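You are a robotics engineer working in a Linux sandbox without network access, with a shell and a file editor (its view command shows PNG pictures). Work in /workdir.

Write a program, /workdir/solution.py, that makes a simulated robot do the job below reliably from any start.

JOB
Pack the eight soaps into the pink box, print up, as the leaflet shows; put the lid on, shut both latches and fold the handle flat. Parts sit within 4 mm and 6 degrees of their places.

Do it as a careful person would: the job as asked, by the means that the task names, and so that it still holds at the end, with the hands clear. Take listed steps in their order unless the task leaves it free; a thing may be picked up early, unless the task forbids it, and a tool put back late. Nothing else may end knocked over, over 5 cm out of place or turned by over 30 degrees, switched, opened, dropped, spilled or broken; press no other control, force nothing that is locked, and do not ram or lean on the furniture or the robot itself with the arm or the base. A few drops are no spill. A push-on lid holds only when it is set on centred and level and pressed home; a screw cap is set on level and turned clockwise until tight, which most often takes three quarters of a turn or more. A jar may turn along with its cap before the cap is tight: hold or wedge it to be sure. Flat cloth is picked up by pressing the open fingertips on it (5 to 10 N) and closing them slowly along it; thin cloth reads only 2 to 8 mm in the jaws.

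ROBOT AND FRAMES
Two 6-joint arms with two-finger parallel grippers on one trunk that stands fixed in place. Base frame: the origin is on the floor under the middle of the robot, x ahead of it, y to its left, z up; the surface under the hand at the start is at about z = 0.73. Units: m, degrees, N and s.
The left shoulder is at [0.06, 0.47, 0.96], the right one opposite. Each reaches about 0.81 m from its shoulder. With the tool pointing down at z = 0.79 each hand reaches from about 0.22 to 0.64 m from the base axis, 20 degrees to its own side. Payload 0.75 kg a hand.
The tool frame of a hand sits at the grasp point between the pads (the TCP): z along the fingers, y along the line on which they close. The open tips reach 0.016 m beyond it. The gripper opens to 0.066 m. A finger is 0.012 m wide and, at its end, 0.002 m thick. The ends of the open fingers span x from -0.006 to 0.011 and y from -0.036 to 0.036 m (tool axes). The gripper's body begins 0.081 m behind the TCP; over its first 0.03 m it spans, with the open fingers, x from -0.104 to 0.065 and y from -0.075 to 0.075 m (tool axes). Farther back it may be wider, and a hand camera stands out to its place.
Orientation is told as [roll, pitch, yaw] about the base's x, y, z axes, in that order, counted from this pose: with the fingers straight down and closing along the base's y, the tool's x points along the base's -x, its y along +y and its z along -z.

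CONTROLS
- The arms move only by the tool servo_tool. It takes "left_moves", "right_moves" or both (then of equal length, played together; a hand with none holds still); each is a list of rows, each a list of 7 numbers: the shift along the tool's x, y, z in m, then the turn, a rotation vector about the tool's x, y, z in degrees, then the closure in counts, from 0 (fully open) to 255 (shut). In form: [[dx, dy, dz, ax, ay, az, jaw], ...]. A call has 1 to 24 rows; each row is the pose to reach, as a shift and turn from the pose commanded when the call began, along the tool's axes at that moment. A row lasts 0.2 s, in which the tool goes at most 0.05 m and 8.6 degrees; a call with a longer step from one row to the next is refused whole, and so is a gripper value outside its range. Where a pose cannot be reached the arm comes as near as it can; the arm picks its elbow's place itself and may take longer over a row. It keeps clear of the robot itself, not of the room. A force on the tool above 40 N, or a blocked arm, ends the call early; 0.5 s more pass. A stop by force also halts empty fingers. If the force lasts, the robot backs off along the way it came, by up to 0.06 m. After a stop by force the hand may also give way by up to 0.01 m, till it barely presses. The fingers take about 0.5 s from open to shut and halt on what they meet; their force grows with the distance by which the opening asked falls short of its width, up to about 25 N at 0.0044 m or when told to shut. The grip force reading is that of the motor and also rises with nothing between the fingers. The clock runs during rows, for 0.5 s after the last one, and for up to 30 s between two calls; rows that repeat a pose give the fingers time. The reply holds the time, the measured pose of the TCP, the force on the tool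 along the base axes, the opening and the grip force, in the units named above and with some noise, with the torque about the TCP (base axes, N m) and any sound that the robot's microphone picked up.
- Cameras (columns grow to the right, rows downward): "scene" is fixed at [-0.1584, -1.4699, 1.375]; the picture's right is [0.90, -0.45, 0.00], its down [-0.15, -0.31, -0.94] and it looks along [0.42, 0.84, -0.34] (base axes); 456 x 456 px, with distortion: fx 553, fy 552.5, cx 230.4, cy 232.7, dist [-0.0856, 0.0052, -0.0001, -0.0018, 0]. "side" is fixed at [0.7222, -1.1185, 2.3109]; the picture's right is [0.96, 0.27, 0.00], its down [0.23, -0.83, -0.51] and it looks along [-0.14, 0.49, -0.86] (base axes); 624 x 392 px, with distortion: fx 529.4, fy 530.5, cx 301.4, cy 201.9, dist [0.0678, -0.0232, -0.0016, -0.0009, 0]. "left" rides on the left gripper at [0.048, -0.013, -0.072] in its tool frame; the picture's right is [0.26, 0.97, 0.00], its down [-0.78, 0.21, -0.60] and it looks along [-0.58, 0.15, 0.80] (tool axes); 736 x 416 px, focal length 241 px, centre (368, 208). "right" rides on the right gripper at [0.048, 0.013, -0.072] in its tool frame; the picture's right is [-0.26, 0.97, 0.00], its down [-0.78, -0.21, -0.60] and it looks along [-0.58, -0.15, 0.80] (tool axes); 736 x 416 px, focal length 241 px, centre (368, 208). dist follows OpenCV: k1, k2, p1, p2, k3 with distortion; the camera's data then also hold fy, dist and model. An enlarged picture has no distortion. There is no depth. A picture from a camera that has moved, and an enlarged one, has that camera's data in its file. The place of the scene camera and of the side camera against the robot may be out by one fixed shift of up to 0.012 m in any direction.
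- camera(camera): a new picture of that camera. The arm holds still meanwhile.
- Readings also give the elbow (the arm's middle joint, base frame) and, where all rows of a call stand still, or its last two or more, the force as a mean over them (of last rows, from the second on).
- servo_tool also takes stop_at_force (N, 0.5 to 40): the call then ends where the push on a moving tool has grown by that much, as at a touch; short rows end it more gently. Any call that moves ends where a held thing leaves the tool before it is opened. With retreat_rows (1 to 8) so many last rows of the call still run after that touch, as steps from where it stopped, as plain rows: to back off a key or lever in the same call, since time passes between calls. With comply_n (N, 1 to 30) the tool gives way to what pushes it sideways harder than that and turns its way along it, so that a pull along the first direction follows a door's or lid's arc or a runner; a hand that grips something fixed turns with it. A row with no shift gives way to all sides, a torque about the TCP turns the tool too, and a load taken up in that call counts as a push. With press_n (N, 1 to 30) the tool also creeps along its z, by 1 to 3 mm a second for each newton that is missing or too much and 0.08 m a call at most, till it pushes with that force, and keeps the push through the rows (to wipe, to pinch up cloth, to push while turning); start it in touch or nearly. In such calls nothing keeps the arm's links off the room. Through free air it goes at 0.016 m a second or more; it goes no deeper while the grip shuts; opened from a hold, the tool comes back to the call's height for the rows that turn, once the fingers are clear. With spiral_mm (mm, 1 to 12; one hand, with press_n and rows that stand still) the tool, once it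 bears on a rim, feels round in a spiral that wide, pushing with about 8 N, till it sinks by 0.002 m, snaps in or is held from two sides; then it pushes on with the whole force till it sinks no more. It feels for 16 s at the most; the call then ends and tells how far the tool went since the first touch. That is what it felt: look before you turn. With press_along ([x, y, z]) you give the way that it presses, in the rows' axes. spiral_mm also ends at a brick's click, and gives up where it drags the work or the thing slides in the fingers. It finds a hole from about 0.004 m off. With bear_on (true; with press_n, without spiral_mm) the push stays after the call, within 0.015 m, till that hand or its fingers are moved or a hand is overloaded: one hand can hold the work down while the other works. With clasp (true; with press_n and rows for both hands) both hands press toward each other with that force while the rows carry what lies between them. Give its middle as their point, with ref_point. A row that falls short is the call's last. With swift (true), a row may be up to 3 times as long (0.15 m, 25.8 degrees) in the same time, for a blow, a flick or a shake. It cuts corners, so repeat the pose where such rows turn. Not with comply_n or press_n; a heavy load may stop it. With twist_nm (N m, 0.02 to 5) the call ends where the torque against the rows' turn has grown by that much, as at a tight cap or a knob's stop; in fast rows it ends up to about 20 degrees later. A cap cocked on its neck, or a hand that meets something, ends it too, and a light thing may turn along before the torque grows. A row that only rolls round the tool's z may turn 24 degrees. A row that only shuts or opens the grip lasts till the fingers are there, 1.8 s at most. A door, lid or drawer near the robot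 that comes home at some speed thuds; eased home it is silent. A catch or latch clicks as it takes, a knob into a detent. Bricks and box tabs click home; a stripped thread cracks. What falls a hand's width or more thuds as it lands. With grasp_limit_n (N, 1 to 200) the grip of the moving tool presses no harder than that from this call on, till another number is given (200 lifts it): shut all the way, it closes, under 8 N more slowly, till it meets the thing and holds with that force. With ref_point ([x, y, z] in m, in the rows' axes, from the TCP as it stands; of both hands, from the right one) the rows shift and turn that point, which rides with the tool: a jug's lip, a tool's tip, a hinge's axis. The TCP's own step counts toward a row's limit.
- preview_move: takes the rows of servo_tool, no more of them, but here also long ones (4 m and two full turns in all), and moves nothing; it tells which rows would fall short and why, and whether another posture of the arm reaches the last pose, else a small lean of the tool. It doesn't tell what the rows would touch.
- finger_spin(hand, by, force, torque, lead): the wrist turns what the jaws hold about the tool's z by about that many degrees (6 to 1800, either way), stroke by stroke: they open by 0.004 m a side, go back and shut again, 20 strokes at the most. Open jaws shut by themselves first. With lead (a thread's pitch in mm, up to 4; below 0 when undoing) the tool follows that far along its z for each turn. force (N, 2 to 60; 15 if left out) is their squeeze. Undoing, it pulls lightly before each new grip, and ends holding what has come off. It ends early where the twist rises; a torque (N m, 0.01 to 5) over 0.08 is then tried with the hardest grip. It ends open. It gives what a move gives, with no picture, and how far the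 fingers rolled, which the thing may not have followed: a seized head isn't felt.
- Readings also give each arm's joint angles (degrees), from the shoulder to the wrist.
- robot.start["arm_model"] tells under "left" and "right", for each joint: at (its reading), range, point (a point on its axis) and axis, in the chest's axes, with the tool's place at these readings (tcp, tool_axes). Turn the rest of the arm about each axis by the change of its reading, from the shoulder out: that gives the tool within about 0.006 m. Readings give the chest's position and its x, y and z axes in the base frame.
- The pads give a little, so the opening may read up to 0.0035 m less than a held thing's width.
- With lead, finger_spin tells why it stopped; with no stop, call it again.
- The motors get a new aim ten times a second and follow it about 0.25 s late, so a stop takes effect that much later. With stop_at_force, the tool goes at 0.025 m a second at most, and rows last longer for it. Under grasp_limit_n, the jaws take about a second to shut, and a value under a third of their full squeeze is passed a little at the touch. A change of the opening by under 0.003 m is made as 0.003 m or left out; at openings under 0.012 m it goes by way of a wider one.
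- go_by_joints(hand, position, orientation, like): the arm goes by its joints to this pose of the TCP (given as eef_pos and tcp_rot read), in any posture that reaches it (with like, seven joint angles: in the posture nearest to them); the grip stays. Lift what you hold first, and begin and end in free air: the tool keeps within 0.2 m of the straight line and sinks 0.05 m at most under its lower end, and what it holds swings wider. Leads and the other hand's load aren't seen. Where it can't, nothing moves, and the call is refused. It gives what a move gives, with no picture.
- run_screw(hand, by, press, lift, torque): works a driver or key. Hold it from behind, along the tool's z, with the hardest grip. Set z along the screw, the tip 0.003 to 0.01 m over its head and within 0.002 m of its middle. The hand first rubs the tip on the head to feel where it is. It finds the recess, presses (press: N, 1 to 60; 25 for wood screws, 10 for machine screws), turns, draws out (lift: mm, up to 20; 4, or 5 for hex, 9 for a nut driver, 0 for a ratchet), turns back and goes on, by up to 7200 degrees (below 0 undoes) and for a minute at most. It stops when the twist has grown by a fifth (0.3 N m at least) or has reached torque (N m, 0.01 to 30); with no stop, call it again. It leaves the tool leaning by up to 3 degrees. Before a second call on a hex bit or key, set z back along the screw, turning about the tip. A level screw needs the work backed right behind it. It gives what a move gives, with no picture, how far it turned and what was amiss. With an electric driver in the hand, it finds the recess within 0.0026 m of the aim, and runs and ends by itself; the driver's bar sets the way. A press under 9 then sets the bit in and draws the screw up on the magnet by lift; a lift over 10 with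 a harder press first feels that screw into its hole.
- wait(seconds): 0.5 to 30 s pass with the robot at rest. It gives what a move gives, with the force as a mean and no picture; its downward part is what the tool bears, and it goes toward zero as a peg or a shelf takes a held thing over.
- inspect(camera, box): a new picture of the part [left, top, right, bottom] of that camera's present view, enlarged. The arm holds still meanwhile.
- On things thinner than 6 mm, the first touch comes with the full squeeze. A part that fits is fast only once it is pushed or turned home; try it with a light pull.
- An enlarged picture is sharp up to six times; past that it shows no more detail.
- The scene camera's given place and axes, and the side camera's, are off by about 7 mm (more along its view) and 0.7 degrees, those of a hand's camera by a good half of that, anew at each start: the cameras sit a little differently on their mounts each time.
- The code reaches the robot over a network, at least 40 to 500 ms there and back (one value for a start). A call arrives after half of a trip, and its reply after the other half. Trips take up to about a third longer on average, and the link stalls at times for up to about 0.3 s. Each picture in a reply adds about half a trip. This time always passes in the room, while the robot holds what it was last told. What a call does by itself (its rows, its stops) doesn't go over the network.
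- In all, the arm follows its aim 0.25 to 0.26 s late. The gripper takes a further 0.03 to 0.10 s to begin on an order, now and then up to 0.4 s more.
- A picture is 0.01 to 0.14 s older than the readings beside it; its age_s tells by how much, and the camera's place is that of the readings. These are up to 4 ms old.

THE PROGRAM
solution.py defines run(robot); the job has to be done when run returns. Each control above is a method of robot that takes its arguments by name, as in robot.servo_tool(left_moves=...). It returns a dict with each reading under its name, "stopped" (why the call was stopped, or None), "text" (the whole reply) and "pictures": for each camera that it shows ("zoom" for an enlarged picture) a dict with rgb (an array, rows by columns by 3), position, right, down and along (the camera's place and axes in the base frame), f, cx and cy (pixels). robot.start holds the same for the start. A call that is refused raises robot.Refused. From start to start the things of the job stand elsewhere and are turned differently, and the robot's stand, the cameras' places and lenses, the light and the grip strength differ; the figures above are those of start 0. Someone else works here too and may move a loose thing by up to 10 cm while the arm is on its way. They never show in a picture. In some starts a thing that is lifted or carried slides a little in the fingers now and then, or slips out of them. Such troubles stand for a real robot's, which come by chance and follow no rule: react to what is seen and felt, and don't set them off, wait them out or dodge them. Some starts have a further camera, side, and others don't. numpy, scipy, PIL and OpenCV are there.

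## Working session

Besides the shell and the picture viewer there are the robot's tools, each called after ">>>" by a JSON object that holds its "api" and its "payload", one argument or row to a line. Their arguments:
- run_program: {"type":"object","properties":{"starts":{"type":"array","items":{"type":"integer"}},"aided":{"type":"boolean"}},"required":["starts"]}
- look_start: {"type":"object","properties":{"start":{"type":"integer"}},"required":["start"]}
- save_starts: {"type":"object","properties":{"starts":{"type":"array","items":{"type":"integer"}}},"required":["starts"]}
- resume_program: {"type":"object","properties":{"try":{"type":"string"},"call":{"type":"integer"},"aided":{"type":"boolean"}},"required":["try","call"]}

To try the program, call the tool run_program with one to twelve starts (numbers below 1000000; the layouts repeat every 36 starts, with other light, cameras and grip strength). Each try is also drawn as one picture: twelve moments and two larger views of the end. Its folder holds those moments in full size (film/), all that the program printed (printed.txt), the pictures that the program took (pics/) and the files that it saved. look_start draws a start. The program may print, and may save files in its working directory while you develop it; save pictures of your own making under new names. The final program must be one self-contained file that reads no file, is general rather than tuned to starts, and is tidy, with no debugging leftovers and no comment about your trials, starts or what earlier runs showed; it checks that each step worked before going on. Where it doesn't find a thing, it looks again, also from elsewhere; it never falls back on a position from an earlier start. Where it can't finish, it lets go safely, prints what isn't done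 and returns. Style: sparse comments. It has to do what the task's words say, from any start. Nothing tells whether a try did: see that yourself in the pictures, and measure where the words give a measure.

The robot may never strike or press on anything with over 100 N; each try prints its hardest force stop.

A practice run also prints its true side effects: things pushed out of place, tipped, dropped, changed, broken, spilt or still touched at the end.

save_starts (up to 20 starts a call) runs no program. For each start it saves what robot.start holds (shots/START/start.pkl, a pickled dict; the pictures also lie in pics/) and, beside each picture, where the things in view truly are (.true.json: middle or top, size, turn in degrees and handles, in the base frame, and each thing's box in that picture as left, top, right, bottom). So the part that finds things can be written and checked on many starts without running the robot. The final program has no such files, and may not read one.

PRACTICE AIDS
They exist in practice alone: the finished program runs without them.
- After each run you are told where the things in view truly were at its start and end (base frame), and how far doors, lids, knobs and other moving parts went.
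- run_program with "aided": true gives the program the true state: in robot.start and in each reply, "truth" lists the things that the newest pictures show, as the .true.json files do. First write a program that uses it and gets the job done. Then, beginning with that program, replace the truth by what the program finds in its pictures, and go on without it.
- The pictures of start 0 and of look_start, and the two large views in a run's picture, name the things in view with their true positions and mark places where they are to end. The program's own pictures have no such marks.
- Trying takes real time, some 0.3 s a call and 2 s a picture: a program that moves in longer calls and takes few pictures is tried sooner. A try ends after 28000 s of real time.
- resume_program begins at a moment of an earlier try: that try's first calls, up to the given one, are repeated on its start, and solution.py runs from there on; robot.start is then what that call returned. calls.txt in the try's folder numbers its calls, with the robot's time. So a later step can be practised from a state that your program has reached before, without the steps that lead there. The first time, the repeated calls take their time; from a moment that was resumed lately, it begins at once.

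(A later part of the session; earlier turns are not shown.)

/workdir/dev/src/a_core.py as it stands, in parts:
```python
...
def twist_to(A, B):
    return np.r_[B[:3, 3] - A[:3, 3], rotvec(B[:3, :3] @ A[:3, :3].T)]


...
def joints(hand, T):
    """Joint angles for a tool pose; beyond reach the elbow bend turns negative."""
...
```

>>> {"api": "run_program", "payload": {
  "starts": [4]
}}

```text
start 4: the program ran to its end; ended at 215 s after 153 calls; force stops 0; side effects: none; picture: runs/008_start4/film.png
truly, at the start (base frame, m): storage box middle [0.468, -0.27, 0.805], turned 104.0 degrees; soap pack middle [0.291, 0.196, 0.747], turned -96.0 degrees; soap pack middle [0.477, -0.015, 0.747], turned -96.0 degrees; soap pack middle [0.586, 0.16, 0.745], turned -129.0 degrees; soap pack middle [0.302, 0.013, 0.752], turned 83.0 degrees; soap pack middle [0.482, 0.163, 0.752], turned -90.0 degrees; soap pack middle [0.386, 0.005, 0.747], turned -88.0 degrees; soap pack middle [0.581, 0.008, 0.747], turned -103.0 degrees; soap pack middle [0.378, 0.165, 0.745], turned -95.0 degrees; soap box lid middle [0.467, -0.631, 0.741], turned -176.0 degrees; pink box left latch middle [0.506, -0.421, 0.841], turned to 168.0 degrees (shut 0.0, open 168.0); soap lid carry handle middle [0.467, -0.631, 0.773], turned to 90.0 degrees (shut 0.0, open 90.0)
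truly, at the end (base frame, m): storage box middle [0.468, -0.27, 0.805], turned 104.0 degrees; soap pack middle [0.291, 0.196, 0.747], turned -96.0 degrees; soap pack middle [0.477, -0.015, 0.747], turned -96.0 degrees; soap pack middle [0.586, 0.16, 0.745], turned -129.0 degrees; soap pack middle [0.302, 0.013, 0.752], turned 83.0 degrees; soap pack middle [0.482, 0.163, 0.752], turned -90.0 degrees; soap pack middle [0.386, 0.005, 0.747], turned -88.0 degrees; soap pack middle [0.581, 0.008, 0.747], turned -103.0 degrees; soap pack middle [0.378, 0.165, 0.745], turned -95.0 degrees; soap box lid middle [0.467, -0.631, 0.741], turned -176.0 degrees; pink box left latch middle [0.506, -0.421, 0.841], turned to 168.0 degrees (shut 0.0, open 168.0)
truly, parts that move: pink box left latch turns from 0 (shut) to 168 (open) degrees: 168 at the start, 168 to 168 on the way, 168 at the end; soap lid carry handle turns from 0 (shut) to 90 (open) degrees: 90 at the start, 90 to 90 on the way, 90 at the end
```

```bash
cd /workdir; cat > dev/an5.py <<'E'
import sys,pickle,glob; sys.path.insert(0,'dev/src')
from a_core import *
np.set_printoptions(suppress=True,linewidth=200,precision=2)
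L=pickle.load(open(sorted(glob.glob('runs/*_start4/log.pkl'))[-1],'rb'))
print(joints('right',L[0][2]),L[0][3])
for j in range(6):
    S=[l for l in L if l[0]==j]; q0=joints('right',L[0][1])
    print(j,'cmd ',np.array([joints('right',l[1])[j]-q0[j] for l in S])); print('  meas',np.array([joints('right',l[2])[j]-q0[j] for l in S]))
prev=None
for l in [l for l in L if l[0] in('r','h')][:16]:
    qc,qm=joints('right',l[1]),joints('right',l[2])
    if prev is not None: print(l[0],'dq',qc-prev,'err',qm-qc,twist_to(l[1],l[2])[:3]*1e3,l[4])
    prev=qc
E
python3 dev/an5.py
```

```text
[28.85 68.18 78.76  0.07 78.92 28.73] [28.8, 10.6, 0.0, 90.0, 0.1, 78.9, 28.7]
0 cmd  [ 1.    1.5   2.    2.25  2.5   2.25  2.    1.75  1.5   1.25  1.    0.75  0.5   0.   -1.   -2.    0.  ]
  meas [ 0.83  1.43  1.92  2.08  2.32  2.29  2.2   1.85  1.55  1.39  1.14  0.84  0.69  0.3  -0.78 -1.82 -0.33]
1 cmd  [ 1.    1.5   2.    2.25  2.5   2.25  2.    1.75  1.5   1.25  1.    0.75  0.5  -0.   -1.   -2.   -0.  ]
  meas [ 0.41  0.4   0.42  0.93  0.9   0.97  0.98  1.02  1.07  1.1   1.06  1.06  1.    0.67 -0.3  -1.6  -1.64]
2 cmd  [ 1.    1.5   2.    2.25  2.5   2.25  2.    1.75  1.5   1.25  1.    0.75  0.5  -0.   -1.   -2.   -0.  ]
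  meas [ 0.72  0.8   1.64  2.09  2.5   2.54  2.33  2.06  1.56  1.5   0.93  0.9   0.78  0.3  -0.9  -1.51 -0.02]
3 cmd  [ 2.   3.   4.   4.5  5.   4.5  4.   3.5  3.   2.5  2.   1.5  1.  -0.  -2.  -4.  -0. ]
  meas [ 1.78  2.7   3.67  4.04  4.72  4.81  4.35  3.61  3.05  2.6   2.14  1.63  1.18  0.31 -1.71 -3.68 -0.39]
4 cmd  [ 2.   3.   4.   4.5  5.   4.5  4.   3.5  3.   2.5  2.   1.5  1.   0.  -2.  -4.   0. ]
  meas [ 1.78  2.59  3.69  4.11  4.45  4.62  4.1   3.57  3.11  2.77  1.88  1.55  1.06 -0.04 -1.72 -4.05 -0.17]
5 cmd  [ 2.   3.   4.   4.5  5.   4.5  4.   3.5  3.   2.5  2.   1.5  1.   0.  -2.  -4.   0. ]
  meas [ 2.04  2.84  3.7   4.22  4.83  4.76  4.16  3.98  2.99  2.59  2.09  1.68  1.17  0.28 -1.73 -3.82 -0.44]
h dq [0. 0. 0. 0. 0. 0.] err [-0.18 -0.33 -0.53  0.05  0.47 -0.24] [ 1.36 -0.66  0.28] [1.8, 0.3, 0.9]
r dq [ 10.74  -4.31 -20.57   0.89  15.66 -20.12] err [-0.02  0.57  0.76 -0.29 -0.41  0.63] [-1.   -2.1   0.39] [-3.5, -1.9, -1.7]
r dq [ 13.95   8.39  15.74 -10.89  -7.73  47.04] err [-0.07 -1.24 -0.21 -0.2   0.01 -0.09] [ 1.97  0.42 -7.47] [2.5, 4.1, 0.1]
r dq [-20.9    2.86  15.11   4.05 -20.46 -42.87] err [ 0.13 -1.08 -0.83 -0.42  0.53  0.35] [ 2.42  0.76 -3.17] [3.7, 1.5, -1.2]
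r dq [  3.99 -13.5  -25.74   8.27  23.14 -11.54] err [-0.1   0.85  0.87 -0.46 -0.54  0.32] [-0.67 -3.14  2.11] [-3.1, -1.9, -0.7]
h dq [0. 0. 0. 0. 0. 0.] err [-0.05  0.6   0.44 -0.42 -0.26  0.26] [-0.07 -2.14  2.41] [-3.4, -1.8, -1.7]
r dq [  2.1    7.29  11.5   -5.37 -16.14  -0.35] err [-0.28 -1.47 -0.66  0.41  0.85 -0.09] [ 0.83 -0.69 -8.31] [3.8, 2.3, 0.2]
r dq [-4.76 -4.87 -9.47  4.3  15.3  16.19] err [ 0.09  0.76  0.82 -0.42 -0.43 -0.4 ] [-1.78 -1.77  1.53] [-3.7, -1.4, -1.5]
r dq [ 7.1  10.17 12.97 -6.53 -8.27  8.38] err [-0.51 -1.35 -0.48  0.34  0.27 -0.6 ] [ 2.76 -1.11 -7.14] [3.5, 2.3, 1.4]
r dq [ 8.5  -7.34 -9.92 -4.87  2.82 15.02] err [ 0.03  0.74  0.9  -0.1  -0.34  0.31] [-2.19 -2.15  0.95] [-2.1, -2.7, -1.0]
h dq [0. 0. 0. 0. 0. 0.] err [ 0.06  0.65  0.7  -0.11 -0.22  0.42] [-1.99 -1.65  1.25] [-2.7, -3.0, -0.8]
r dq [-23.67   3.76  13.7   12.93 -13.39 -65.83] err [ 0.18 -0.44  0.07 -0.19 -0.06  0.36] [-0.55  0.63 -3.59] [3.4, 1.6, 0.0]
r dq [12.47 11.98 13.02 -4.93 -4.75 19.62] err [-0.13 -0.82 -0.36 -0.07  0.41  0.02] [ 0.97 -0.67 -3.55] [3.4, 1.9, 0.0]
r dq [-12.01  -0.23  -2.48   3.    11.19  -0.65] err [ 0.12 -0.14  0.54 -0.06 -0.43  0.18] [-1.42  0.05 -3.5 ] [-2.3, -0.5, -1.9]
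r dq [ 22.86 -17.59 -20.03  -3.17   3.77  36.71] err [-0.35  1.19  1.49 -0.1  -0.75 -0.09] [-1.44 -5.32  1.36] [-2.4, -2.6, -1.6]
```

```bash
cd /workdir; ls; ls dev dev/src runs; cat dev/src/a_core.py; cat dev/base0.py
```

```text
dev
layouts.py
pics
plotlay.py
runs
shots
solution.py
start0
dev:
an5.py
base0.py
e2.py
e3.py
e4.py
e5.py
finger.pkl
fitbox.py
fitbox2.py
fitfinger.py
fitkin.py
kinerr.pkl
mont.py
reach.py
src

dev/src:
a_core.py

runs:
002_start1
004_start0
005_start0
006_start0
007_start16
007_start20
007_start4
008_start4
"""Pack eight soaps into the pink box, put the lid on, shut the latches, fold the handle."""
import base64

import cv2
import numpy as np
from scipy.spatial.transform import Rotation

# ---------------------------------------------------------------- poses

X, Y, Z = np.eye(3)
DEG = np.pi / 180
TABLE = 0.73


def pose(p=(0, 0, 0), R=None):
    T = np.eye(4)
    T[:3, 3] = p
    if R is not None:
        T[:3, :3] = R
    return T


def shift(x=0.0, y=0.0, z=0.0):
    return pose((x, y, z))


def turn(axis, degrees):
    c, s = np.cos(degrees * DEG), np.sin(degrees * DEG)
    i, j = ((1, 2), (2, 0), (0, 1))['xyz'.index(axis)]
    T = np.eye(4)
    T[i, i], T[i, j], T[j, i], T[j, j] = c, -s, s, c
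    return T


def flat(x, y, yaw, z=TABLE):
    return shift(x, y, z) @ turn('z', yaw)


def inv(T):
    return pose(-T[:3, 3] @ T[:3, :3], T[:3, :3].T)


def apply(T, points):
    return np.asarray(points) @ T[:3, :3].T + T[:3, 3]


def rotvec(R):
    return Rotation.from_matrix(R[:3, :3]).as_rotvec()


def nudged(T, twist):
    """T shifted by twist[:3] and turned about its own origin by twist[3:], in base axes."""
    return pose(T[:3, 3] + twist[:3], Rotation.from_rotvec(twist[3:]).as_matrix() @ T[:3, :3])


def twist_to(A, B):
    return np.r_[B[:3, 3] - A[:3, 3], rotvec(B[:3, :3] @ A[:3, :3].T)]


def yaw_of(T):
    return np.arctan2(T[1, 0], T[0, 0]) / DEG


def tilt_of(T):
    return np.arccos(np.clip(T[2, 2], -1, 1)) / DEG


def wrap(degrees, period=360):
    return (degrees + period / 2) % period - period / 2


def norm(v):
    return np.linalg.norm(v, axis=-1)


def unit(v):
    return v / (norm(v)[..., None] + 1e-12)


# ---------------------------------------------------------------- arm geometry

SHOULDER = {'left': np.array([0.06, 0.47, 0.96]), 'right': np.array([0.06, -0.47, 0.96])}
UPPER_ARM, FOREARM, HAND = 0.3059, 0.3, 0.2
# Joints: azimuth, upper arm elevation, elbow bend, forearm roll, wrist bend, wrist roll.
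JOINT_LOW = np.array([-110, 11, 9, -165, 14, -168])
JOINT_HIGH = np.array([110, 135, 150, 165, 122, 168])
DOWN = pose(R=np.diag([-1.0, 1.0, -1.0]))
OPEN = 0.066


def joint_frames(hand, q):
    T, frames = pose(SHOULDER[hand]), []
    for axis, angle, length in (('z', q[0], 0), ('y', -q[1], UPPER_ARM), ('y', q[2], FOREARM),
                                ('x', q[3], 0), ('y', q[4], 0), ('x', q[5], HAND)):
        frames.append(T)
        T = T @ turn(axis, angle) @ shift(length)
    return frames + [T @ turn('y', 90)]


def forward(hand, q):
    return joint_frames(hand, q)[-1]


def joints(hand, T):
    """Joint angles for a tool pose; beyond reach the elbow bend turns negative."""
    wrist = T[:3, 3] - HAND * T[:3, 2] - SHOULDER[hand]
    cos = (wrist @ wrist - UPPER_ARM ** 2 - FOREARM ** 2) / (2 * UPPER_ARM * FOREARM)
    bend = np.arccos(np.clip(cos, -1, 1))
    azimuth = np.arctan2(wrist[1], wrist[0]) / DEG
    rise = (np.arctan2(wrist[2], np.hypot(*wrist[:2]))
            + np.arctan2(FOREARM * np.sin(bend), UPPER_ARM + FOREARM * np.cos(bend))) / DEG
    M = (turn('z', azimuth) @ turn('y', bend / DEG - rise)).T @ T @ turn('y', -90)
    return np.array([azimuth, rise, bend / DEG - 100 * max(cos - 1, 0),
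                     np.arctan2(M[1, 0], -M[2, 0]) / DEG, np.arccos(np.clip(M[0, 0], -1, 1)) / DEG,
                     np.arctan2(M[0, 1], M[0, 2]) / DEG])


def joint_margin(q):
    return min((q - JOINT_LOW).min(), (JOINT_HIGH - q).min())


def jacobian(hand, q):
    frames = joint_frames(hand, q)
    axes = np.array([F[:3, i] for F, i in zip(frames, (2, 1, 1, 0, 1, 0))]) * [[1], [-1], [1], [1], [1], [1]]
    points = np.array([F[:3, 3] for F in frames[:6]])
    return np.vstack([np.cross(axes, frames[6][:3, 3] - points).T, axes.T]), axes, points
import numpy as np, pickle
from scipy.spatial.transform import Rotation as Ro
R0=np.diag([-1.,1,-1])
def rpy(r,p,y): return Ro.from_euler('xyz',[r,p,y],degrees=True).as_matrix()@R0
def rv(v): return Ro.from_rotvec(v,degrees=True).as_matrix()
LOG=[]
class Bot:
    def __init__(s,robot):
        s.r=robot; s.last=dict(robot.start); s.jaw={'left':0,'right':0}
    def upd(s,r):
        s.last.update({k:v for k,v in r.items() if k!='pictures'}); return r
    def pose(s,h): return np.array(s.last[h+'_eef_pos']),rpy(*s.last[h+'_tcp_rot'])
    def goto(s,h,p,R=None,jaw=None,step=.04,astep=8,hold=0,**kw):
        p0,Rm=s.pose(h)
        if R is None: R=Rm
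        if jaw is not None: s.jaw[h]=jaw
        d=Rm.T@(np.array(p)-p0); w=Ro.from_matrix(Rm.T@R).as_rotvec(degrees=True)
        n=int(max(1,np.ceil(np.linalg.norm(d)/step),np.ceil(np.linalg.norm(w)/astep)))
        m=min(n,24-hold)
        rows=[[*(d*i/n),*(w*i/n),s.jaw[h]] for i in range(1,m+1)]
        rows+=[rows[-1]]*hold
        r=s.upd(s.r.servo_tool(**{h+'_moves':[[float(x) for x in q] for q in rows]},**kw))
        if r['stopped']: print('STOP',r['stopped'])
        for l in r['text'].split('\n'):
            if 'reach' in l or 'sound' in l or 'hear' in l: print('  !',l)
        if m<n and not r['stopped']: return s.goto(h,p,R,jaw,step,astep,hold,**kw)
        return r
    def show(s,h,tag=''):
        L=s.last; print(tag,h,L[h+'_eef_pos'],L[h+'_tcp_rot'],'F',L[h+'_contact_force'],'gap',L[h+'_finger_gap'],L[h+'_grip_force'],'q',L[h+'_joint angles'])
    def pic(s,cam,box=None,tag=''):
        r=s.r.camera(camera=cam) if box is None else s.r.inspect(camera=cam,box=[int(b) for b in box])
        p=r['pictures'][cam if box is None else 'zoom']
        LOG.append(dict(tag=tag,cam=cam,box=box,pic=p,state={k:v for k,v in s.last.items() if k not in('pictures','arm_model','text')},truth=r.get('truth')))
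        return p
    def save(s): pickle.dump(LOG,open('log.pkl','wb'))
def proj(p,X):
    d=np.array(X)-p['position']; z=d@p['along']
    return np.stack([p['cx']+p['f']*(d@p['right'])/z,p['cy']+p['f']*(d@p['down'])/z],-1)
def around(p,X,k):
    u=proj(p,X); H,W=p['rgb'].shape[:2]; w=W/k/2; h=H/k/2
    u=np.clip(u,[w,h],[W-w,H-h])
    return [u[0]-w,u[1]-h,u[0]+w,u[1]+h]
```

```bash
cd /workdir; cat dev/fitbox.py; cat dev/fitbox2.py; cat dev/fitfinger.py; cat layouts.py; cat dev/mont.py
```

```text
import pickle,sys,cv2
sys.path.insert(0,'/workdir/dev'); from mont import *; from base0 import *
from scipy.optimize import least_squares
from scipy.ndimage import map_coordinates
def rrp(a,b,r,z,nl=14,ns=8,nc=4):
    P=[];N=[]
    for k,(sx,sy) in enumerate(((1,1),(-1,1),(-1,-1),(1,-1))):
        for t in (np.arange(nc)+.5)/nc*np.pi/2+k*np.pi/2: P.append([sx*(a-r)+r*np.cos(t),sy*(b-r)+r*np.sin(t)]);N.append([np.cos(t),np.sin(t)])
    for s in(1,-1):
        for t in np.linspace(-1,1,nl): P.append([t*(a-r),s*b]);N.append([0,s])
        for t in np.linspace(-1,1,ns): P.append([s*a,t*(b-r)]);N.append([s,0])
    P=np.c_[P,np.full(len(P),z)];N=np.c_[N,np.zeros(len(N))]
    return P,N
def sd(P,a,b,r):
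    q=np.abs(P[...,:2])-[a-r,b-r]; return np.linalg.norm(np.maximum(q,0),axis=-1)+np.minimum(q.max(-1),0)-r
def cross(P,c,z): return P+(c-P)*((z-P[:,2])/(c[2]-P[:,2]))[:,None]
names='a1 b1 r1 a2 b2 r2 h a4 b4 r4 a5 b5 r5 a6 b6 z6'.split()
S0=np.array([.145,.095,.035,.134,.084,.025,.014,.117,.067,.02,.117,.067,.02,.161,.048,.136])
def model(S):
    a1,b1,r1,a2,b2,r2,h,a4,b4,r4,a5,b5,r5,a6,b6,z6=S
    E=[rrp(a1,b1,r1,.15),rrp(a2,b2,r2,.15),rrp(a1,b1,r1,.15-h),rrp(a4,b4,r4,0.001),rrp(a5,b5,r5,.003)]
    P=[];N=[]
    for s in(1,-1):
        for t in np.linspace(-.8,.8,8): P.append([s*a6,t*b6,z6]);N.append([s,0,0])
        for u in(1,-1):
            for t in(.004,.008): P.append([s*(a6-t),u*b6,z6]);N.append([0,u,0])
    E.append((np.array(P),np.array(N,float)))
    return np.vstack([e[0] for e in E]),np.vstack([e[1] for e in E]),np.concatenate([np.full(len(e[0]),i) for i,e in enumerate(E)])
def vis(S,P,N,K,c):
    v=c-P; v/=np.linalg.norm(v,axis=1)[:,None]; f=(v*N).sum(1)
    o=sd(cross(P,c,.15),*S[:3]); o2=sd(cross(P,c,.15-S[6]),*S[:3]); i=sd(cross(P,c,.15),*S[3:6])
    return ((K==0)&(f<0.0))|(K==1)|((K==2)&(f>.15)&(np.abs(P[:,1])>.06))|((K==3)&(f>.2)&(o2>.004))|((K==4)&(i<-.004))|((K==5)&(o>.003)&((f<0)))
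def camof(p,x,Rb,cb):
    Rc=np.stack([p['right'],p['down'],p['along']])@Rb; c=(p['position']-cb)@Rb
    return rv(x[:3])@Rc,c+x[3:6]
def pr(p,Rc,c,P):
    d=(P-c)@Rc.T; return d[:,:2]/d[:,2:]*p['f']+[p['cx'],p['cy']]
def search(im,u,n,rad):
    t=np.arange(-rad,rad+.01,.5); tg=np.stack([-n[:,1],n[:,0]],1); pf=0
    for o in(-2,-1,0,1,2):
        q=u[:,None]+t[None,:,None]*n[:,None]+o*tg[:,None]
        pf=pf+np.stack([map_coordinates(im[...,k],[q[...,1]-.5,q[...,0]-.5],order=1,mode='nearest') for k in range(3)],-1)/5
    g=np.linalg.norm((pf[:,2:]-pf[:,:-2])*[1,3,3],axis=-1); tt=t[1:-1]
    k=np.clip((g*np.exp(-.5*(tt/rad*1.3)**2)).argmax(1),1,len(tt)-2); r=np.arange(len(u))
    a,b,c=g[r,k-1],g[r,k],g[r,k+1]; d=np.clip(.5*(a-c)/np.minimum(a-2*b+c,-1e-6),-1,1)
    return tt[k]+.5*d,b,pf[:,:,0].min(1)
if __name__=='__main__':
    L=pickle.load(open('runs/006_start0/log.pkl','rb')); L5=pickle.load(open('runs/005_start0/log.pkl','rb'))
    pics=[L[i]['pic'] for i in(4,6,8,9,11)]+[L5[i]['pic'] for i in(10,12,14)]
    Rb=rv([0,0,-43]);cb=np.array([.607,-.239,.73])
    labs=[cv2.GaussianBlur(cv2.cvtColor(p['rgb'].astype(np.float32)/255,cv2.COLOR_RGB2Lab),(0,0),.7) for p in pics]
    X=np.zeros((len(pics),6)); S=S0.copy()
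    for j,p in enumerate(pics):
        pink=((labs[j][...,1]>7)&(labs[j][...,1]<25)&(labs[j][...,2]<labs[j][...,1]*.9)).astype(np.float32); pink=cv2.GaussianBlur(pink,(0,0),2)
        P,N,K=model(S); best=None
        for rx in np.arange(-5,5.1,.25 if j<2 else .5)*(.3 if j<2 else 1):
            for ry in np.arange(-5,5.1,.25 if j<2 else .5)*(.3 if j<2 else 1):
                Rc,c=camof(p,np.r_[rx,ry,0,0,0,0],Rb,cb); m=vis(S,P,N,K,c)&((K==0)|(K==3))
                f=lambda Q:map_coordinates(pink,pr(p,Rc,c,Q).T[::-1],order=1)
                sc=(f(P[m]-.004*N[m])-f(P[m]+.004*N[m]))@np.where(K[m]==0,1,1)
                if best is None or sc>best[0]: best=(sc,rx,ry)
        X[j,:2]=best[1:]
    for it,rad in enumerate((10,8,6,5,4,3,3,3)):
        obs=[]; P,N,K=model(S)
        for j,p in enumerate(pics):
            Rc,c=camof(p,X[j],Rb,cb); u=pr(p,Rc,c,P); t=pr(p,Rc,c,P+1e-4*np.cross([0,0,1],N))-u; t/=np.linalg.norm(t,axis=1)[:,None]; n=np.c_[t[:,1],-t[:,0]]
            H,W=p['rgb'].shape[:2]; d,g,lo=search(labs[j],u,n,rad)
            m=vis(S,P,N,K,c)&(u[:,0]>5)&(u[:,1]>5)&(u[:,0]<W-5)&(u[:,1]<H-5)&(g>.7)&(lo>17)
            obs.append((m,u[m]+d[m,None]*n[m],n[m]))
        def res(x):
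            S_=x[:len(S)]; X_=x[len(S):].reshape(-1,6); P,N,K=model(S_); r=[]
            for j,p in enumerate(pics):
                m,q,n=obs[j]; Rc,c=camof(p,X_[j],Rb,cb); r.append(((pr(p,Rc,c,P[m])-q)*n).sum(1)); r.append(X_[j]/[5,5,5,.02,.02,.02])
            r.append((S_-S0)/(.0005 if it<2 else .02)); r.append([(S_[1]-.095)*1e4])
            return np.concatenate(r)
        o=least_squares(res,np.r_[S,X.ravel()],loss='soft_l1',f_scale=.5,x_scale=np.r_[np.full(len(S),.001),np.tile([.2,.2,.2,.001,.001,.001],len(X))],max_nfev=15); S=o.x[:len(S)]; X=o.x[len(S):].reshape(-1,6)
    print({n:round(v*1000,1) for n,v in zip(names,S)}, np.median(np.abs(o.fun))); print(np.round(X*[1,1,1,1e3,1e3,1e3],1))
    ims=[]; P,N,K=model(S)
    for j,p in enumerate(pics):
        im=gam(p['rgb'][:,:,::-1].copy()); Rc,c=camof(p,X[j],Rb,cb); u=pr(p,Rc,c,P)
        for q,k in zip(u[obs[j][0]],K[obs[j][0]]): cv2.circle(im,tuple(int(x) for x in q),1,[(0,255,0),(255,0,0),(0,255,255),(255,255,0),(0,0,255),(0,0,0)][k],-1)
        ims.append(im)
    mont([ims[i] for i in(0,1,2,5,6,7)],2,'pics/m.png')
import pickle,sys,cv2
sys.path.insert(0,'/workdir/dev'); from mont import *; from base0 import *
from fitbox import rrp,sd,cross
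from scipy.optimize import least_squares
from scipy.ndimage import map_coordinates
keys,XM,SF,nom=pickle.load(open('dev/finger.pkl','rb'))
def samp(im,q):
    return cv2.remap(im,(q[...,0]-.5).astype(np.float32),(q[...,1]-.5).astype(np.float32),cv2.INTER_LINEAR,borderMode=cv2.BORDER_REPLICATE)
def mkview(l,s):
    p=l['pic'];h=l['cam'];x=XM[keys.index((s,h))]; Rn=nom[h][3:].reshape(3,3)
    Rc=np.stack([p['right'],p['down'],p['along']]); Rt=Rc.T@Rn; u,_,vt=np.linalg.svd(Rt); Rt=u@vt
    pt=np.array(l['state'][h+'_eef_pos']); g=l['state'][h+'_finger_gap']
    V=dict(R=rv(x[3:])@Rn@Rt.T,c=pt+Rt@(nom[h][:3]+x[:3]),f=p['f'],cx=p['cx'],cy=p['cy'],rgb=p['rgb'],pt=pt,Rt=Rt,q=l['state'][h+'_joint angles'],h=h,s=s)
    m=np.ones(p['rgb'].shape[:2],np.uint8)
    for sg in(1,-1):
        H=np.array([[x_,sg*(g/2+y),z] for xs,ys,z in(((-.002,.009),(0,.003),.016),((-.024,.032),(.003,.027),-.042),((-.03,.032),(.003,.028),-.056),((-.02,.021),(0,.027),-.07)) for x_ in xs for y in ys])
        cv2.fillConvexPoly(m,cv2.convexHull(np.round(pj(V,pt+H@Rt.T)).astype(np.int32)),0)
    V['free']=cv2.erode(m,np.ones((7,7)),borderValue=0).astype(np.float32); V['im']=cv2.GaussianBlur(p['rgb'].astype(np.float32),(0,0),.6)
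    return V
def pj(V,P):
    d=(P-V['c'])@V['R'].T; return d[:,:2]/np.maximum(d[:,2:],.004)*V['f']+[V['cx'],V['cy']]
names='a1 b1 r1 a2 b2 r2 h a4 b4 r4 a5 b5 r5 a6 b6 z6'.split()
S0=np.array([.145,.095,.035,.134,.084,.025,.014,.117,.067,.02,.117,.067,.02,.161,.045,.137])
from fitbox import model
def vis(S,P,N,K,c):
    v=c-P; v/=np.linalg.norm(v,axis=1)[:,None]; f=(v*N).sum(1)
    o=sd(cross(P,c,.15),*S[:3]); o2=sd(cross(P,c,.15-S[6]),*S[:3]); i=sd(cross(P,c,.15),*S[3:6])
    behind=(np.abs(P[:,1])<.065)
    return ((K==0)&(f<0.0))|(K==1)|((K==2)&(f>.02)&~behind)|((K==3)&(f>.2)&(o2>.004)&~behind)|((K==4)&(i<-.005))|((K==5)&(o>.003)&((f<0)))
def pinkness(c):
    return (c[...,0]-c[...,1])/(c[...,0]+c[...,1]+10)
def search(V,u,n,K,rad):
    t=np.arange(-rad-2,rad+2.01,.5); tg=np.stack([-n[:,1],n[:,0]],1)
    q=u[:,None]+t[None,:,None]*n[:,None]
    pf=sum(samp(V['im'],q+o*tg[:,None]) for o in(-3,-1.5,0,1.5,3))/5
    a,b=pf[:,:-8],pf[:,8:]; tt=t[4:-4]; pa,pb=pinkness(a),pinkness(b)
    isp=lambda p:np.exp(-((p-.15)/.085)**4)
    la,lb=np.log(a.sum(-1)+10),np.log(b.sum(-1)+10)
    sil=isp(pa)*np.minimum(np.abs(pa-pb),.12)/.12
    sc=np.select([K[:,None]==1,K[:,None]==4],[isp(pa)*isp(pb)*np.clip(lb-la,0,.2)*5,isp(pa)*isp(pb)*np.abs(lb-la)*5],sil)
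    g=np.linalg.norm(pf[:,5:-3]-pf[:,3:-5],axis=-1)
    sc=sc*np.sqrt(g/(g.max(1,keepdims=True)+1e-6))
    k=np.clip((sc*np.exp(-.5*(tt/rad)**2)).argmax(1),3,len(tt)-4); r=np.arange(len(u)); s=sc[r,k]
    k=k+np.stack([g[r,k+o] for o in(-2,-1,0,1,2)],1).argmax(1)-2
    a,b,c=g[r,k-1],g[r,k],g[r,k+1]; d=tt[k]+.5*np.clip(.5*(a-c)/np.minimum(a-2*b+c,-1e-6),-1,1)
    return d,s*(samp(V['free'],(u+d[:,None]*n)[None])[0]>.99)
def corr(V,x,P):  # world point -> where it lies in the read frame
    return (P-V['pt']-x[:3])@rv(x[3:])+V['pt']
def normals(V,x,P,N,K):
    u=pj(V,corr(V,x,P)); t=pj(V,corr(V,x,P+1e-4*np.cross([0,0,1],N)))-u; t/=np.linalg.norm(t,axis=1)[:,None]+1e-12; n=np.c_[t[:,1],-t[:,0]]
    return u,n*np.sign(((pj(V,corr(V,x,P+1e-4*N))-u)*n).sum(1))[:,None]
if __name__=='__main__':
    Vs=[]
    for s in(4,16,20):
        for l in pickle.load(open(f'runs/007_start{s}/log.pkl','rb')):
            if l['tag']=='box':
                V=mkview(l,s); t=[t for t in l['truth'] if t['name']=='storage box'][0]; V['Rb']=rv([0,0,t['yaw']]);V['cb']=np.array([*t['centre'][:2],.73]); Vs.append(V)
    X=np.zeros((len(Vs),6)); S=S0.copy()
    for j,V in enumerate(Vs):
        P,N,K=model(S); m=K==0; Pw=P[m]@V['Rb'].T+V['cb']; Nw=N[m]@V['Rb'].T; best=(-1e9,)
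        pk=cv2.GaussianBlur(np.exp(-((pinkness(V['im'])-.15)/.085)**4)-.3,(0,0),2)*V['free']
        for rx in np.arange(-6,6.1,1):
            for ry in np.arange(-6,6.1,1):
              for dz in(-.01,0,.01):
                x=np.r_[0,0,dz,np.array([rx,ry,0])@V['R']]; f=lambda Q:samp(pk,pj(V,corr(V,x,Q))[None])[0]
                sc=(f(Pw-.006*Nw)-f(Pw+.008*Nw)).sum()
                if sc>best[0]: best=(sc,x)
        X[j]=best[1]
    for it,rad in enumerate((14,10,8,6,4,4,3,3,3)):
        obs=[]; P,N,K=model(S)
        for j,V in enumerate(Vs):
            Pw=P@V['Rb'].T+V['cb']; u,n=normals(V,X[j],Pw,N@V['Rb'].T,K); d,s=search(V,u,n,K,rad)
            c=((V['c']-V['pt'])@rv(X[j,3:]).T+V['pt']+X[j,:3]-V['cb'])@V['Rb']
            m=vis(S,P,N,K,c)&(s>np.where(K==4,.1,.25))&((K!=4)|(it>2)); obs.append((m,u[m]+d[m,None]*n[m],n[m]))
        def r1(j,x,P):
            V=Vs[j];m,q,n=obs[j]; return np.r_[((pj(V,corr(V,x,P[m]@V['Rb'].T+V['cb']))-q)*n).sum(1)*np.where(K[m]==4,.4,1),x/[.03,.03,.03,8,8,8]]
        for j in range(len(Vs)): X[j]=least_squares(lambda x:r1(j,x,P),X[j],loss='cauchy',f_scale=max(.4,rad/5),x_scale=[.001]*3+[.2]*3).x
        if it>=2:
          for _ in range(3):
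            A=np.diag(np.full(len(S),1/.02**2)); A[1,1]+=1e10; g=A@(np.where(np.arange(len(S))==1,.095,S0)-S); Ps=[model(S+1e-5*e)[0] for e in np.eye(len(S))]; P=model(S)[0]; st=[]
            for j in range(len(Vs)):
                r=r1(j,X[j],P); w=1/(1+(r/.4)**2); Js=np.stack([(r1(j,X[j],Q)-r)/1e-5 for Q in Ps],1); Jx=np.stack([(r1(j,X[j]+1e-5*e,P)-r)/1e-5 for e in np.eye(6)],1)
                Hi=np.linalg.inv(Jx.T*w@Jx); B=Js.T*w@Jx; A+=Js.T*w@Js-B@Hi@B.T; g+=-Js.T@(w*r)+B@Hi@Jx.T@(w*r); st.append((Hi,B,Jx.T@(w*r)))
            dS=np.linalg.solve(A,g); S=S+dS
            for j,(Hi,B,gx) in enumerate(st): X[j]-=Hi@(gx+B.T@dS)
    P,N,K=model(S); rs=[r1(j,X[j],P)[:-6] for j in range(len(Vs))]; KK=np.concatenate([K[o[0]] for o in obs]); ra=np.concatenate(rs)
    print({n:round(float(v)*1000,1) for n,v in zip(names,S)},[(k,int((KK==k).sum()),round(float(np.median(np.abs(ra[KK==k]))),2)) for k in range(6) if (KK==k).any()])
    np.set_printoptions(suppress=True,linewidth=150)
    for j,V in enumerate(Vs):
        if j%22<12: print(V['s'],np.round(X[j]*[1e3,1e3,1e3,1,1,1],1),len(rs[j]),round(np.median(np.abs(rs[j])),2),V['q'])
    pickle.dump([(V['s'],V['q'],V['pt'],V['Rt'],X[j],len(rs[j]),np.median(np.abs(rs[j]))) for j,V in enumerate(Vs)],open('dev/kinerr.pkl','wb'))
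    ims=[]
    for j in(0,5,23,30,45,50):
        V=Vs[j]; im=gam(V['rgb'][:,:,::-1].copy()); u=pj(V,corr(V,X[j],P@V['Rb'].T+V['cb']))
        for q,k in zip(u[obs[j][0]],K[obs[j][0]]): cv2.circle(im,tuple(int(x) for x in q),1,[(0,255,0),(255,0,0),(0,255,255),(255,255,0),(0,0,255),(0,0,0)][k],-1)
        im[V['free']<.5]//=2; ims.append(im)
    mont(ims,2,'pics/m.png')
import pickle,sys,cv2
sys.path.insert(0,'/workdir/dev'); from mont import *; from base0 import *
from scipy.optimize import least_squares
from scipy.ndimage import map_coordinates
from scipy.sparse import lil_matrix
D=[];nom={'left':[],'right':[]}
for s in range(36):
    d=pickle.load(open(f'shots/{s}/start.pkl','rb'))
    for h in('left','right'):
        p=d['pictures'][h]; R=rpy(*d[h+'_tcp_rot'])
        nom[h].append(np.r_[(p['position']-d[h+'_eef_pos'])@R,(np.stack([p['right'],p['down'],p['along']])@R).ravel()])
        D.append(((s,h),d[h+'_finger_gap'],p['rgb']))
for s in(4,16,20):
    for l in pickle.load(open(f'runs/007_start{s}/log.pkl','rb'))[:10]:
        g=l['state'][l['cam']+'_finger_gap']
        if g>.03: D.append(((s,l['cam']),g,l['pic']['rgb']))
nom={h:np.mean(v,0) for h,v in nom.items()}; print({h:np.round(v,4).tolist() for h,v in nom.items()})
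keys=sorted(set(d[0] for d in D))
# per finger: A0(x,y) A1(x,y) zt B1x B2x By C1(x,y)
S0=np.tile([.008,.002,.014,.017,.016,.008,-.003,0,-.026,.004],2).astype(float)
def model(S,g):
    P=[];T=[];I=[]
    for k,sg in enumerate((1,-1)):
        ax,ay,a2x,a2y,zt,b1,b2,by,cx,cy=S[k*10:k*10+10]
        mid=np.array([0,.008,-.015])
        for a,b,ts in(([ax,ay,zt],[a2x,a2y,-.02],np.linspace(.08,.7,8)),([b1,by,zt],[b2,by,zt],np.linspace(.3,.75,4)),([b2,by,zt],[cx,cy,-.04],np.linspace(.08,.9,10))):
            a,b=np.array(a),np.array(b); f=lambda q:(q+[0,g/2,0])*[1,sg,1]
            for t in ts: P.append(f(a+t*(b-a)));T.append((b-a)*[1,sg,1]);I.append(f(mid))
    return np.array(P),np.array(T),np.array(I)
def pr(h,x,P):
    Rc=rv(x[3:])@nom[h][3:].reshape(3,3); d=(P-nom[h][:3]-x[:3])@Rc.T; return d[:,:2]/d[:,2:]*241.3+[368,208]
def frame(h,x,P,T,I):
    u=pr(h,x,P); t=pr(h,x,P+1e-3*T)-u; t/=np.linalg.norm(t,axis=1)[:,None]; n=np.c_[t[:,1],-t[:,0]]
    return u,n*np.sign(((u-pr(h,x,I))*n).sum(1))[:,None]
G=[cv2.GaussianBlur(d[2].astype(np.float32).max(2),(0,0),.7) for d in D]
X=np.zeros((len(keys),6)); S=S0.copy()
def samp(im,q): return map_coordinates(im,[q[...,1]-.5,q[...,0]-.5],order=1,mode='nearest')
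def coarse():
  for k,key in enumerate(keys):
    j=[d[0] for d in D].index(key); M=model(S,D[j][1]); lg=np.log(cv2.GaussianBlur(G[j],(0,0),1.5)+5); best=(-9,)
    P=M[0]; _,n=frame(key[1],np.zeros(6),*M)
    g=np.arange(-.008,.0081,.001); O=np.stack(np.meshgrid(g,g,g),-1).reshape(-1,3)
    u=pr(key[1],np.zeros(6),(P[None]-O[:,None]).reshape(-1,3)).reshape(len(O),-1,2)
    sc=np.clip(samp(lg,u+3*n)-samp(lg,u-3*n),-.2,.35).mean(1); X[k]=0;X[k,:3]=O[sc.argmax()]
for it,rad in enumerate((10,8,6,8,5,4,3,3)):
    if it in(0,3): coarse()
    obs=[]
    for j,(key,g,_) in enumerate(D):
        u,n=frame(key[1],X[keys.index(key)],*model(S,g)); t=np.arange(-rad,rad+.01,.5)
        pf=samp(G[j],u[:,None]+t[None,:,None]*n[:,None]); gr=pf[:,2:]-pf[:,:-2]; tt=t[1:-1]
        k=np.clip((gr/pf[:,1:-1]*np.exp(-.5*(tt/rad*1.3)**2)).argmax(1),2,len(tt)-3); r=np.arange(len(u))
        k=k+np.stack([gr[r,k+o] for o in(-1,0,1)],1).argmax(1)-1
        a,b,c=gr[r,k-1],gr[r,k],gr[r,k+1]; d=tt[k]+.5*np.clip(.5*(a-c)/np.minimum(a-2*b+c,-1e-6),-1,1)
        m=(b>4)&(u[:,1]<410); obs.append((m,u[m]+d[m,None]*n[m],n[m]))
    def res(x):
        S_=x[:20];X_=x[20:].reshape(-1,6); r=[]; cache={}
        for (key,g,_),(m,q,n) in zip(D,obs):
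            if g not in cache: cache[g]=model(S_,g)[0]
            r.append(((pr(key[1],X_[keys.index(key)],cache[g][m])-q)*n).sum(1))
        return np.concatenate(r+[(X_/[.008,.008,.008,.8,.8,.8]).ravel(),(S_-S0)/.01])
    sp=lil_matrix((len(res(np.r_[S,X.ravel()])),20+X.size)); i=0
    for (key,g,_),(m,q,n) in zip(D,obs):
        k=20+6*keys.index(key); sp[i:i+m.sum(),:20]=1; sp[i:i+m.sum(),k:k+6]=1; i+=m.sum()
    for k in range(X.size): sp[i+k,20+k]=1
    for k in range(20): sp[i+X.size+k,k]=1
    o=least_squares(res,np.r_[S,X.ravel()],jac_sparsity=sp,loss='soft_l1',f_scale=.5,x_scale=np.r_[np.full(20,.001),np.tile([.001]*3+[.2]*3,len(X))],max_nfev=25)
    S=o.x[:20];X=o.x[20:].reshape(-1,6); print(it,np.median(np.abs(o.fun[:i])),np.percentile(np.abs(o.fun[:i]),95))
print(np.round(S.reshape(2,10)*1000,2)); print('mean',X.mean(0),'std',X.std(0),'max',np.abs(X).max(0))
pickle.dump((keys,X,S,nom),open('dev/finger.pkl','wb'))
import json,glob,pickle,numpy as np
def truth(s):
    T={}
    for f in sorted(glob.glob(f'shots/{s}/pics/*.true.json')):
        for t in json.load(open(f))['things']:
            T[(t['name'],tuple(t['centre']))]=t
    return list(T.values())
if __name__=='__main__':
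  for s in range(36):
    d=pickle.load(open(f'shots/{s}/start.pkl','rb'))
    T=truth(s)
    print('==',s,list(d['pictures']),'scene',d['pictures']['scene']['position'], 'side',d['pictures'].get('side',{}).get('position'))
    for t in T:
        if t['name']!='soap pack': print('  ',t['name'],t['centre'],t.get('size'),t.get('yaw'),{k:v for k,v in t.items() if k not in('name','centre','size','yaw','box','foot_top_z','tilt')} if s<2 else '')
    print('   soaps',[(t['centre'][0],t['centre'][1],int(t['size'][2]*1000),int(t['yaw'])) + ((t['tilt'],) if t['tilt'] else ()) for t in T if t['name']=='soap pack'])
import sys,cv2,numpy as np
def mont(ims,cols,out,scale=1):
    h=max(i.shape[0] for i in ims); w=max(i.shape[1] for i in ims)
    rows=(len(ims)+cols-1)//cols
    M=np.zeros((rows*h,cols*w,3),np.uint8)
    for k,i in enumerate(ims): M[k//cols*h:k//cols*h+i.shape[0],k%cols*w:k%cols*w+i.shape[1]]=i
    if scale!=1: M=cv2.resize(M,None,fx=scale,fy=scale,interpolation=cv2.INTER_AREA if scale<1 else cv2.INTER_CUBIC)
    cv2.imwrite(out,M)
def gam(i,g=0.7): return (255*(i/255.)**g).astype(np.uint8)
if __name__=='__main__':
    cols=int(sys.argv[1]); sc=float(sys.argv[2])
    ims=[]
    for f in sys.argv[3:]:
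        i=gam(cv2.imread(f)); cv2.putText(i,f.split('/')[-1][:-4],(3,14),0,.5,(0,255,255),1); ims.append(i)
    mont(ims,cols,'/workdir/pics/m.png',sc)
```

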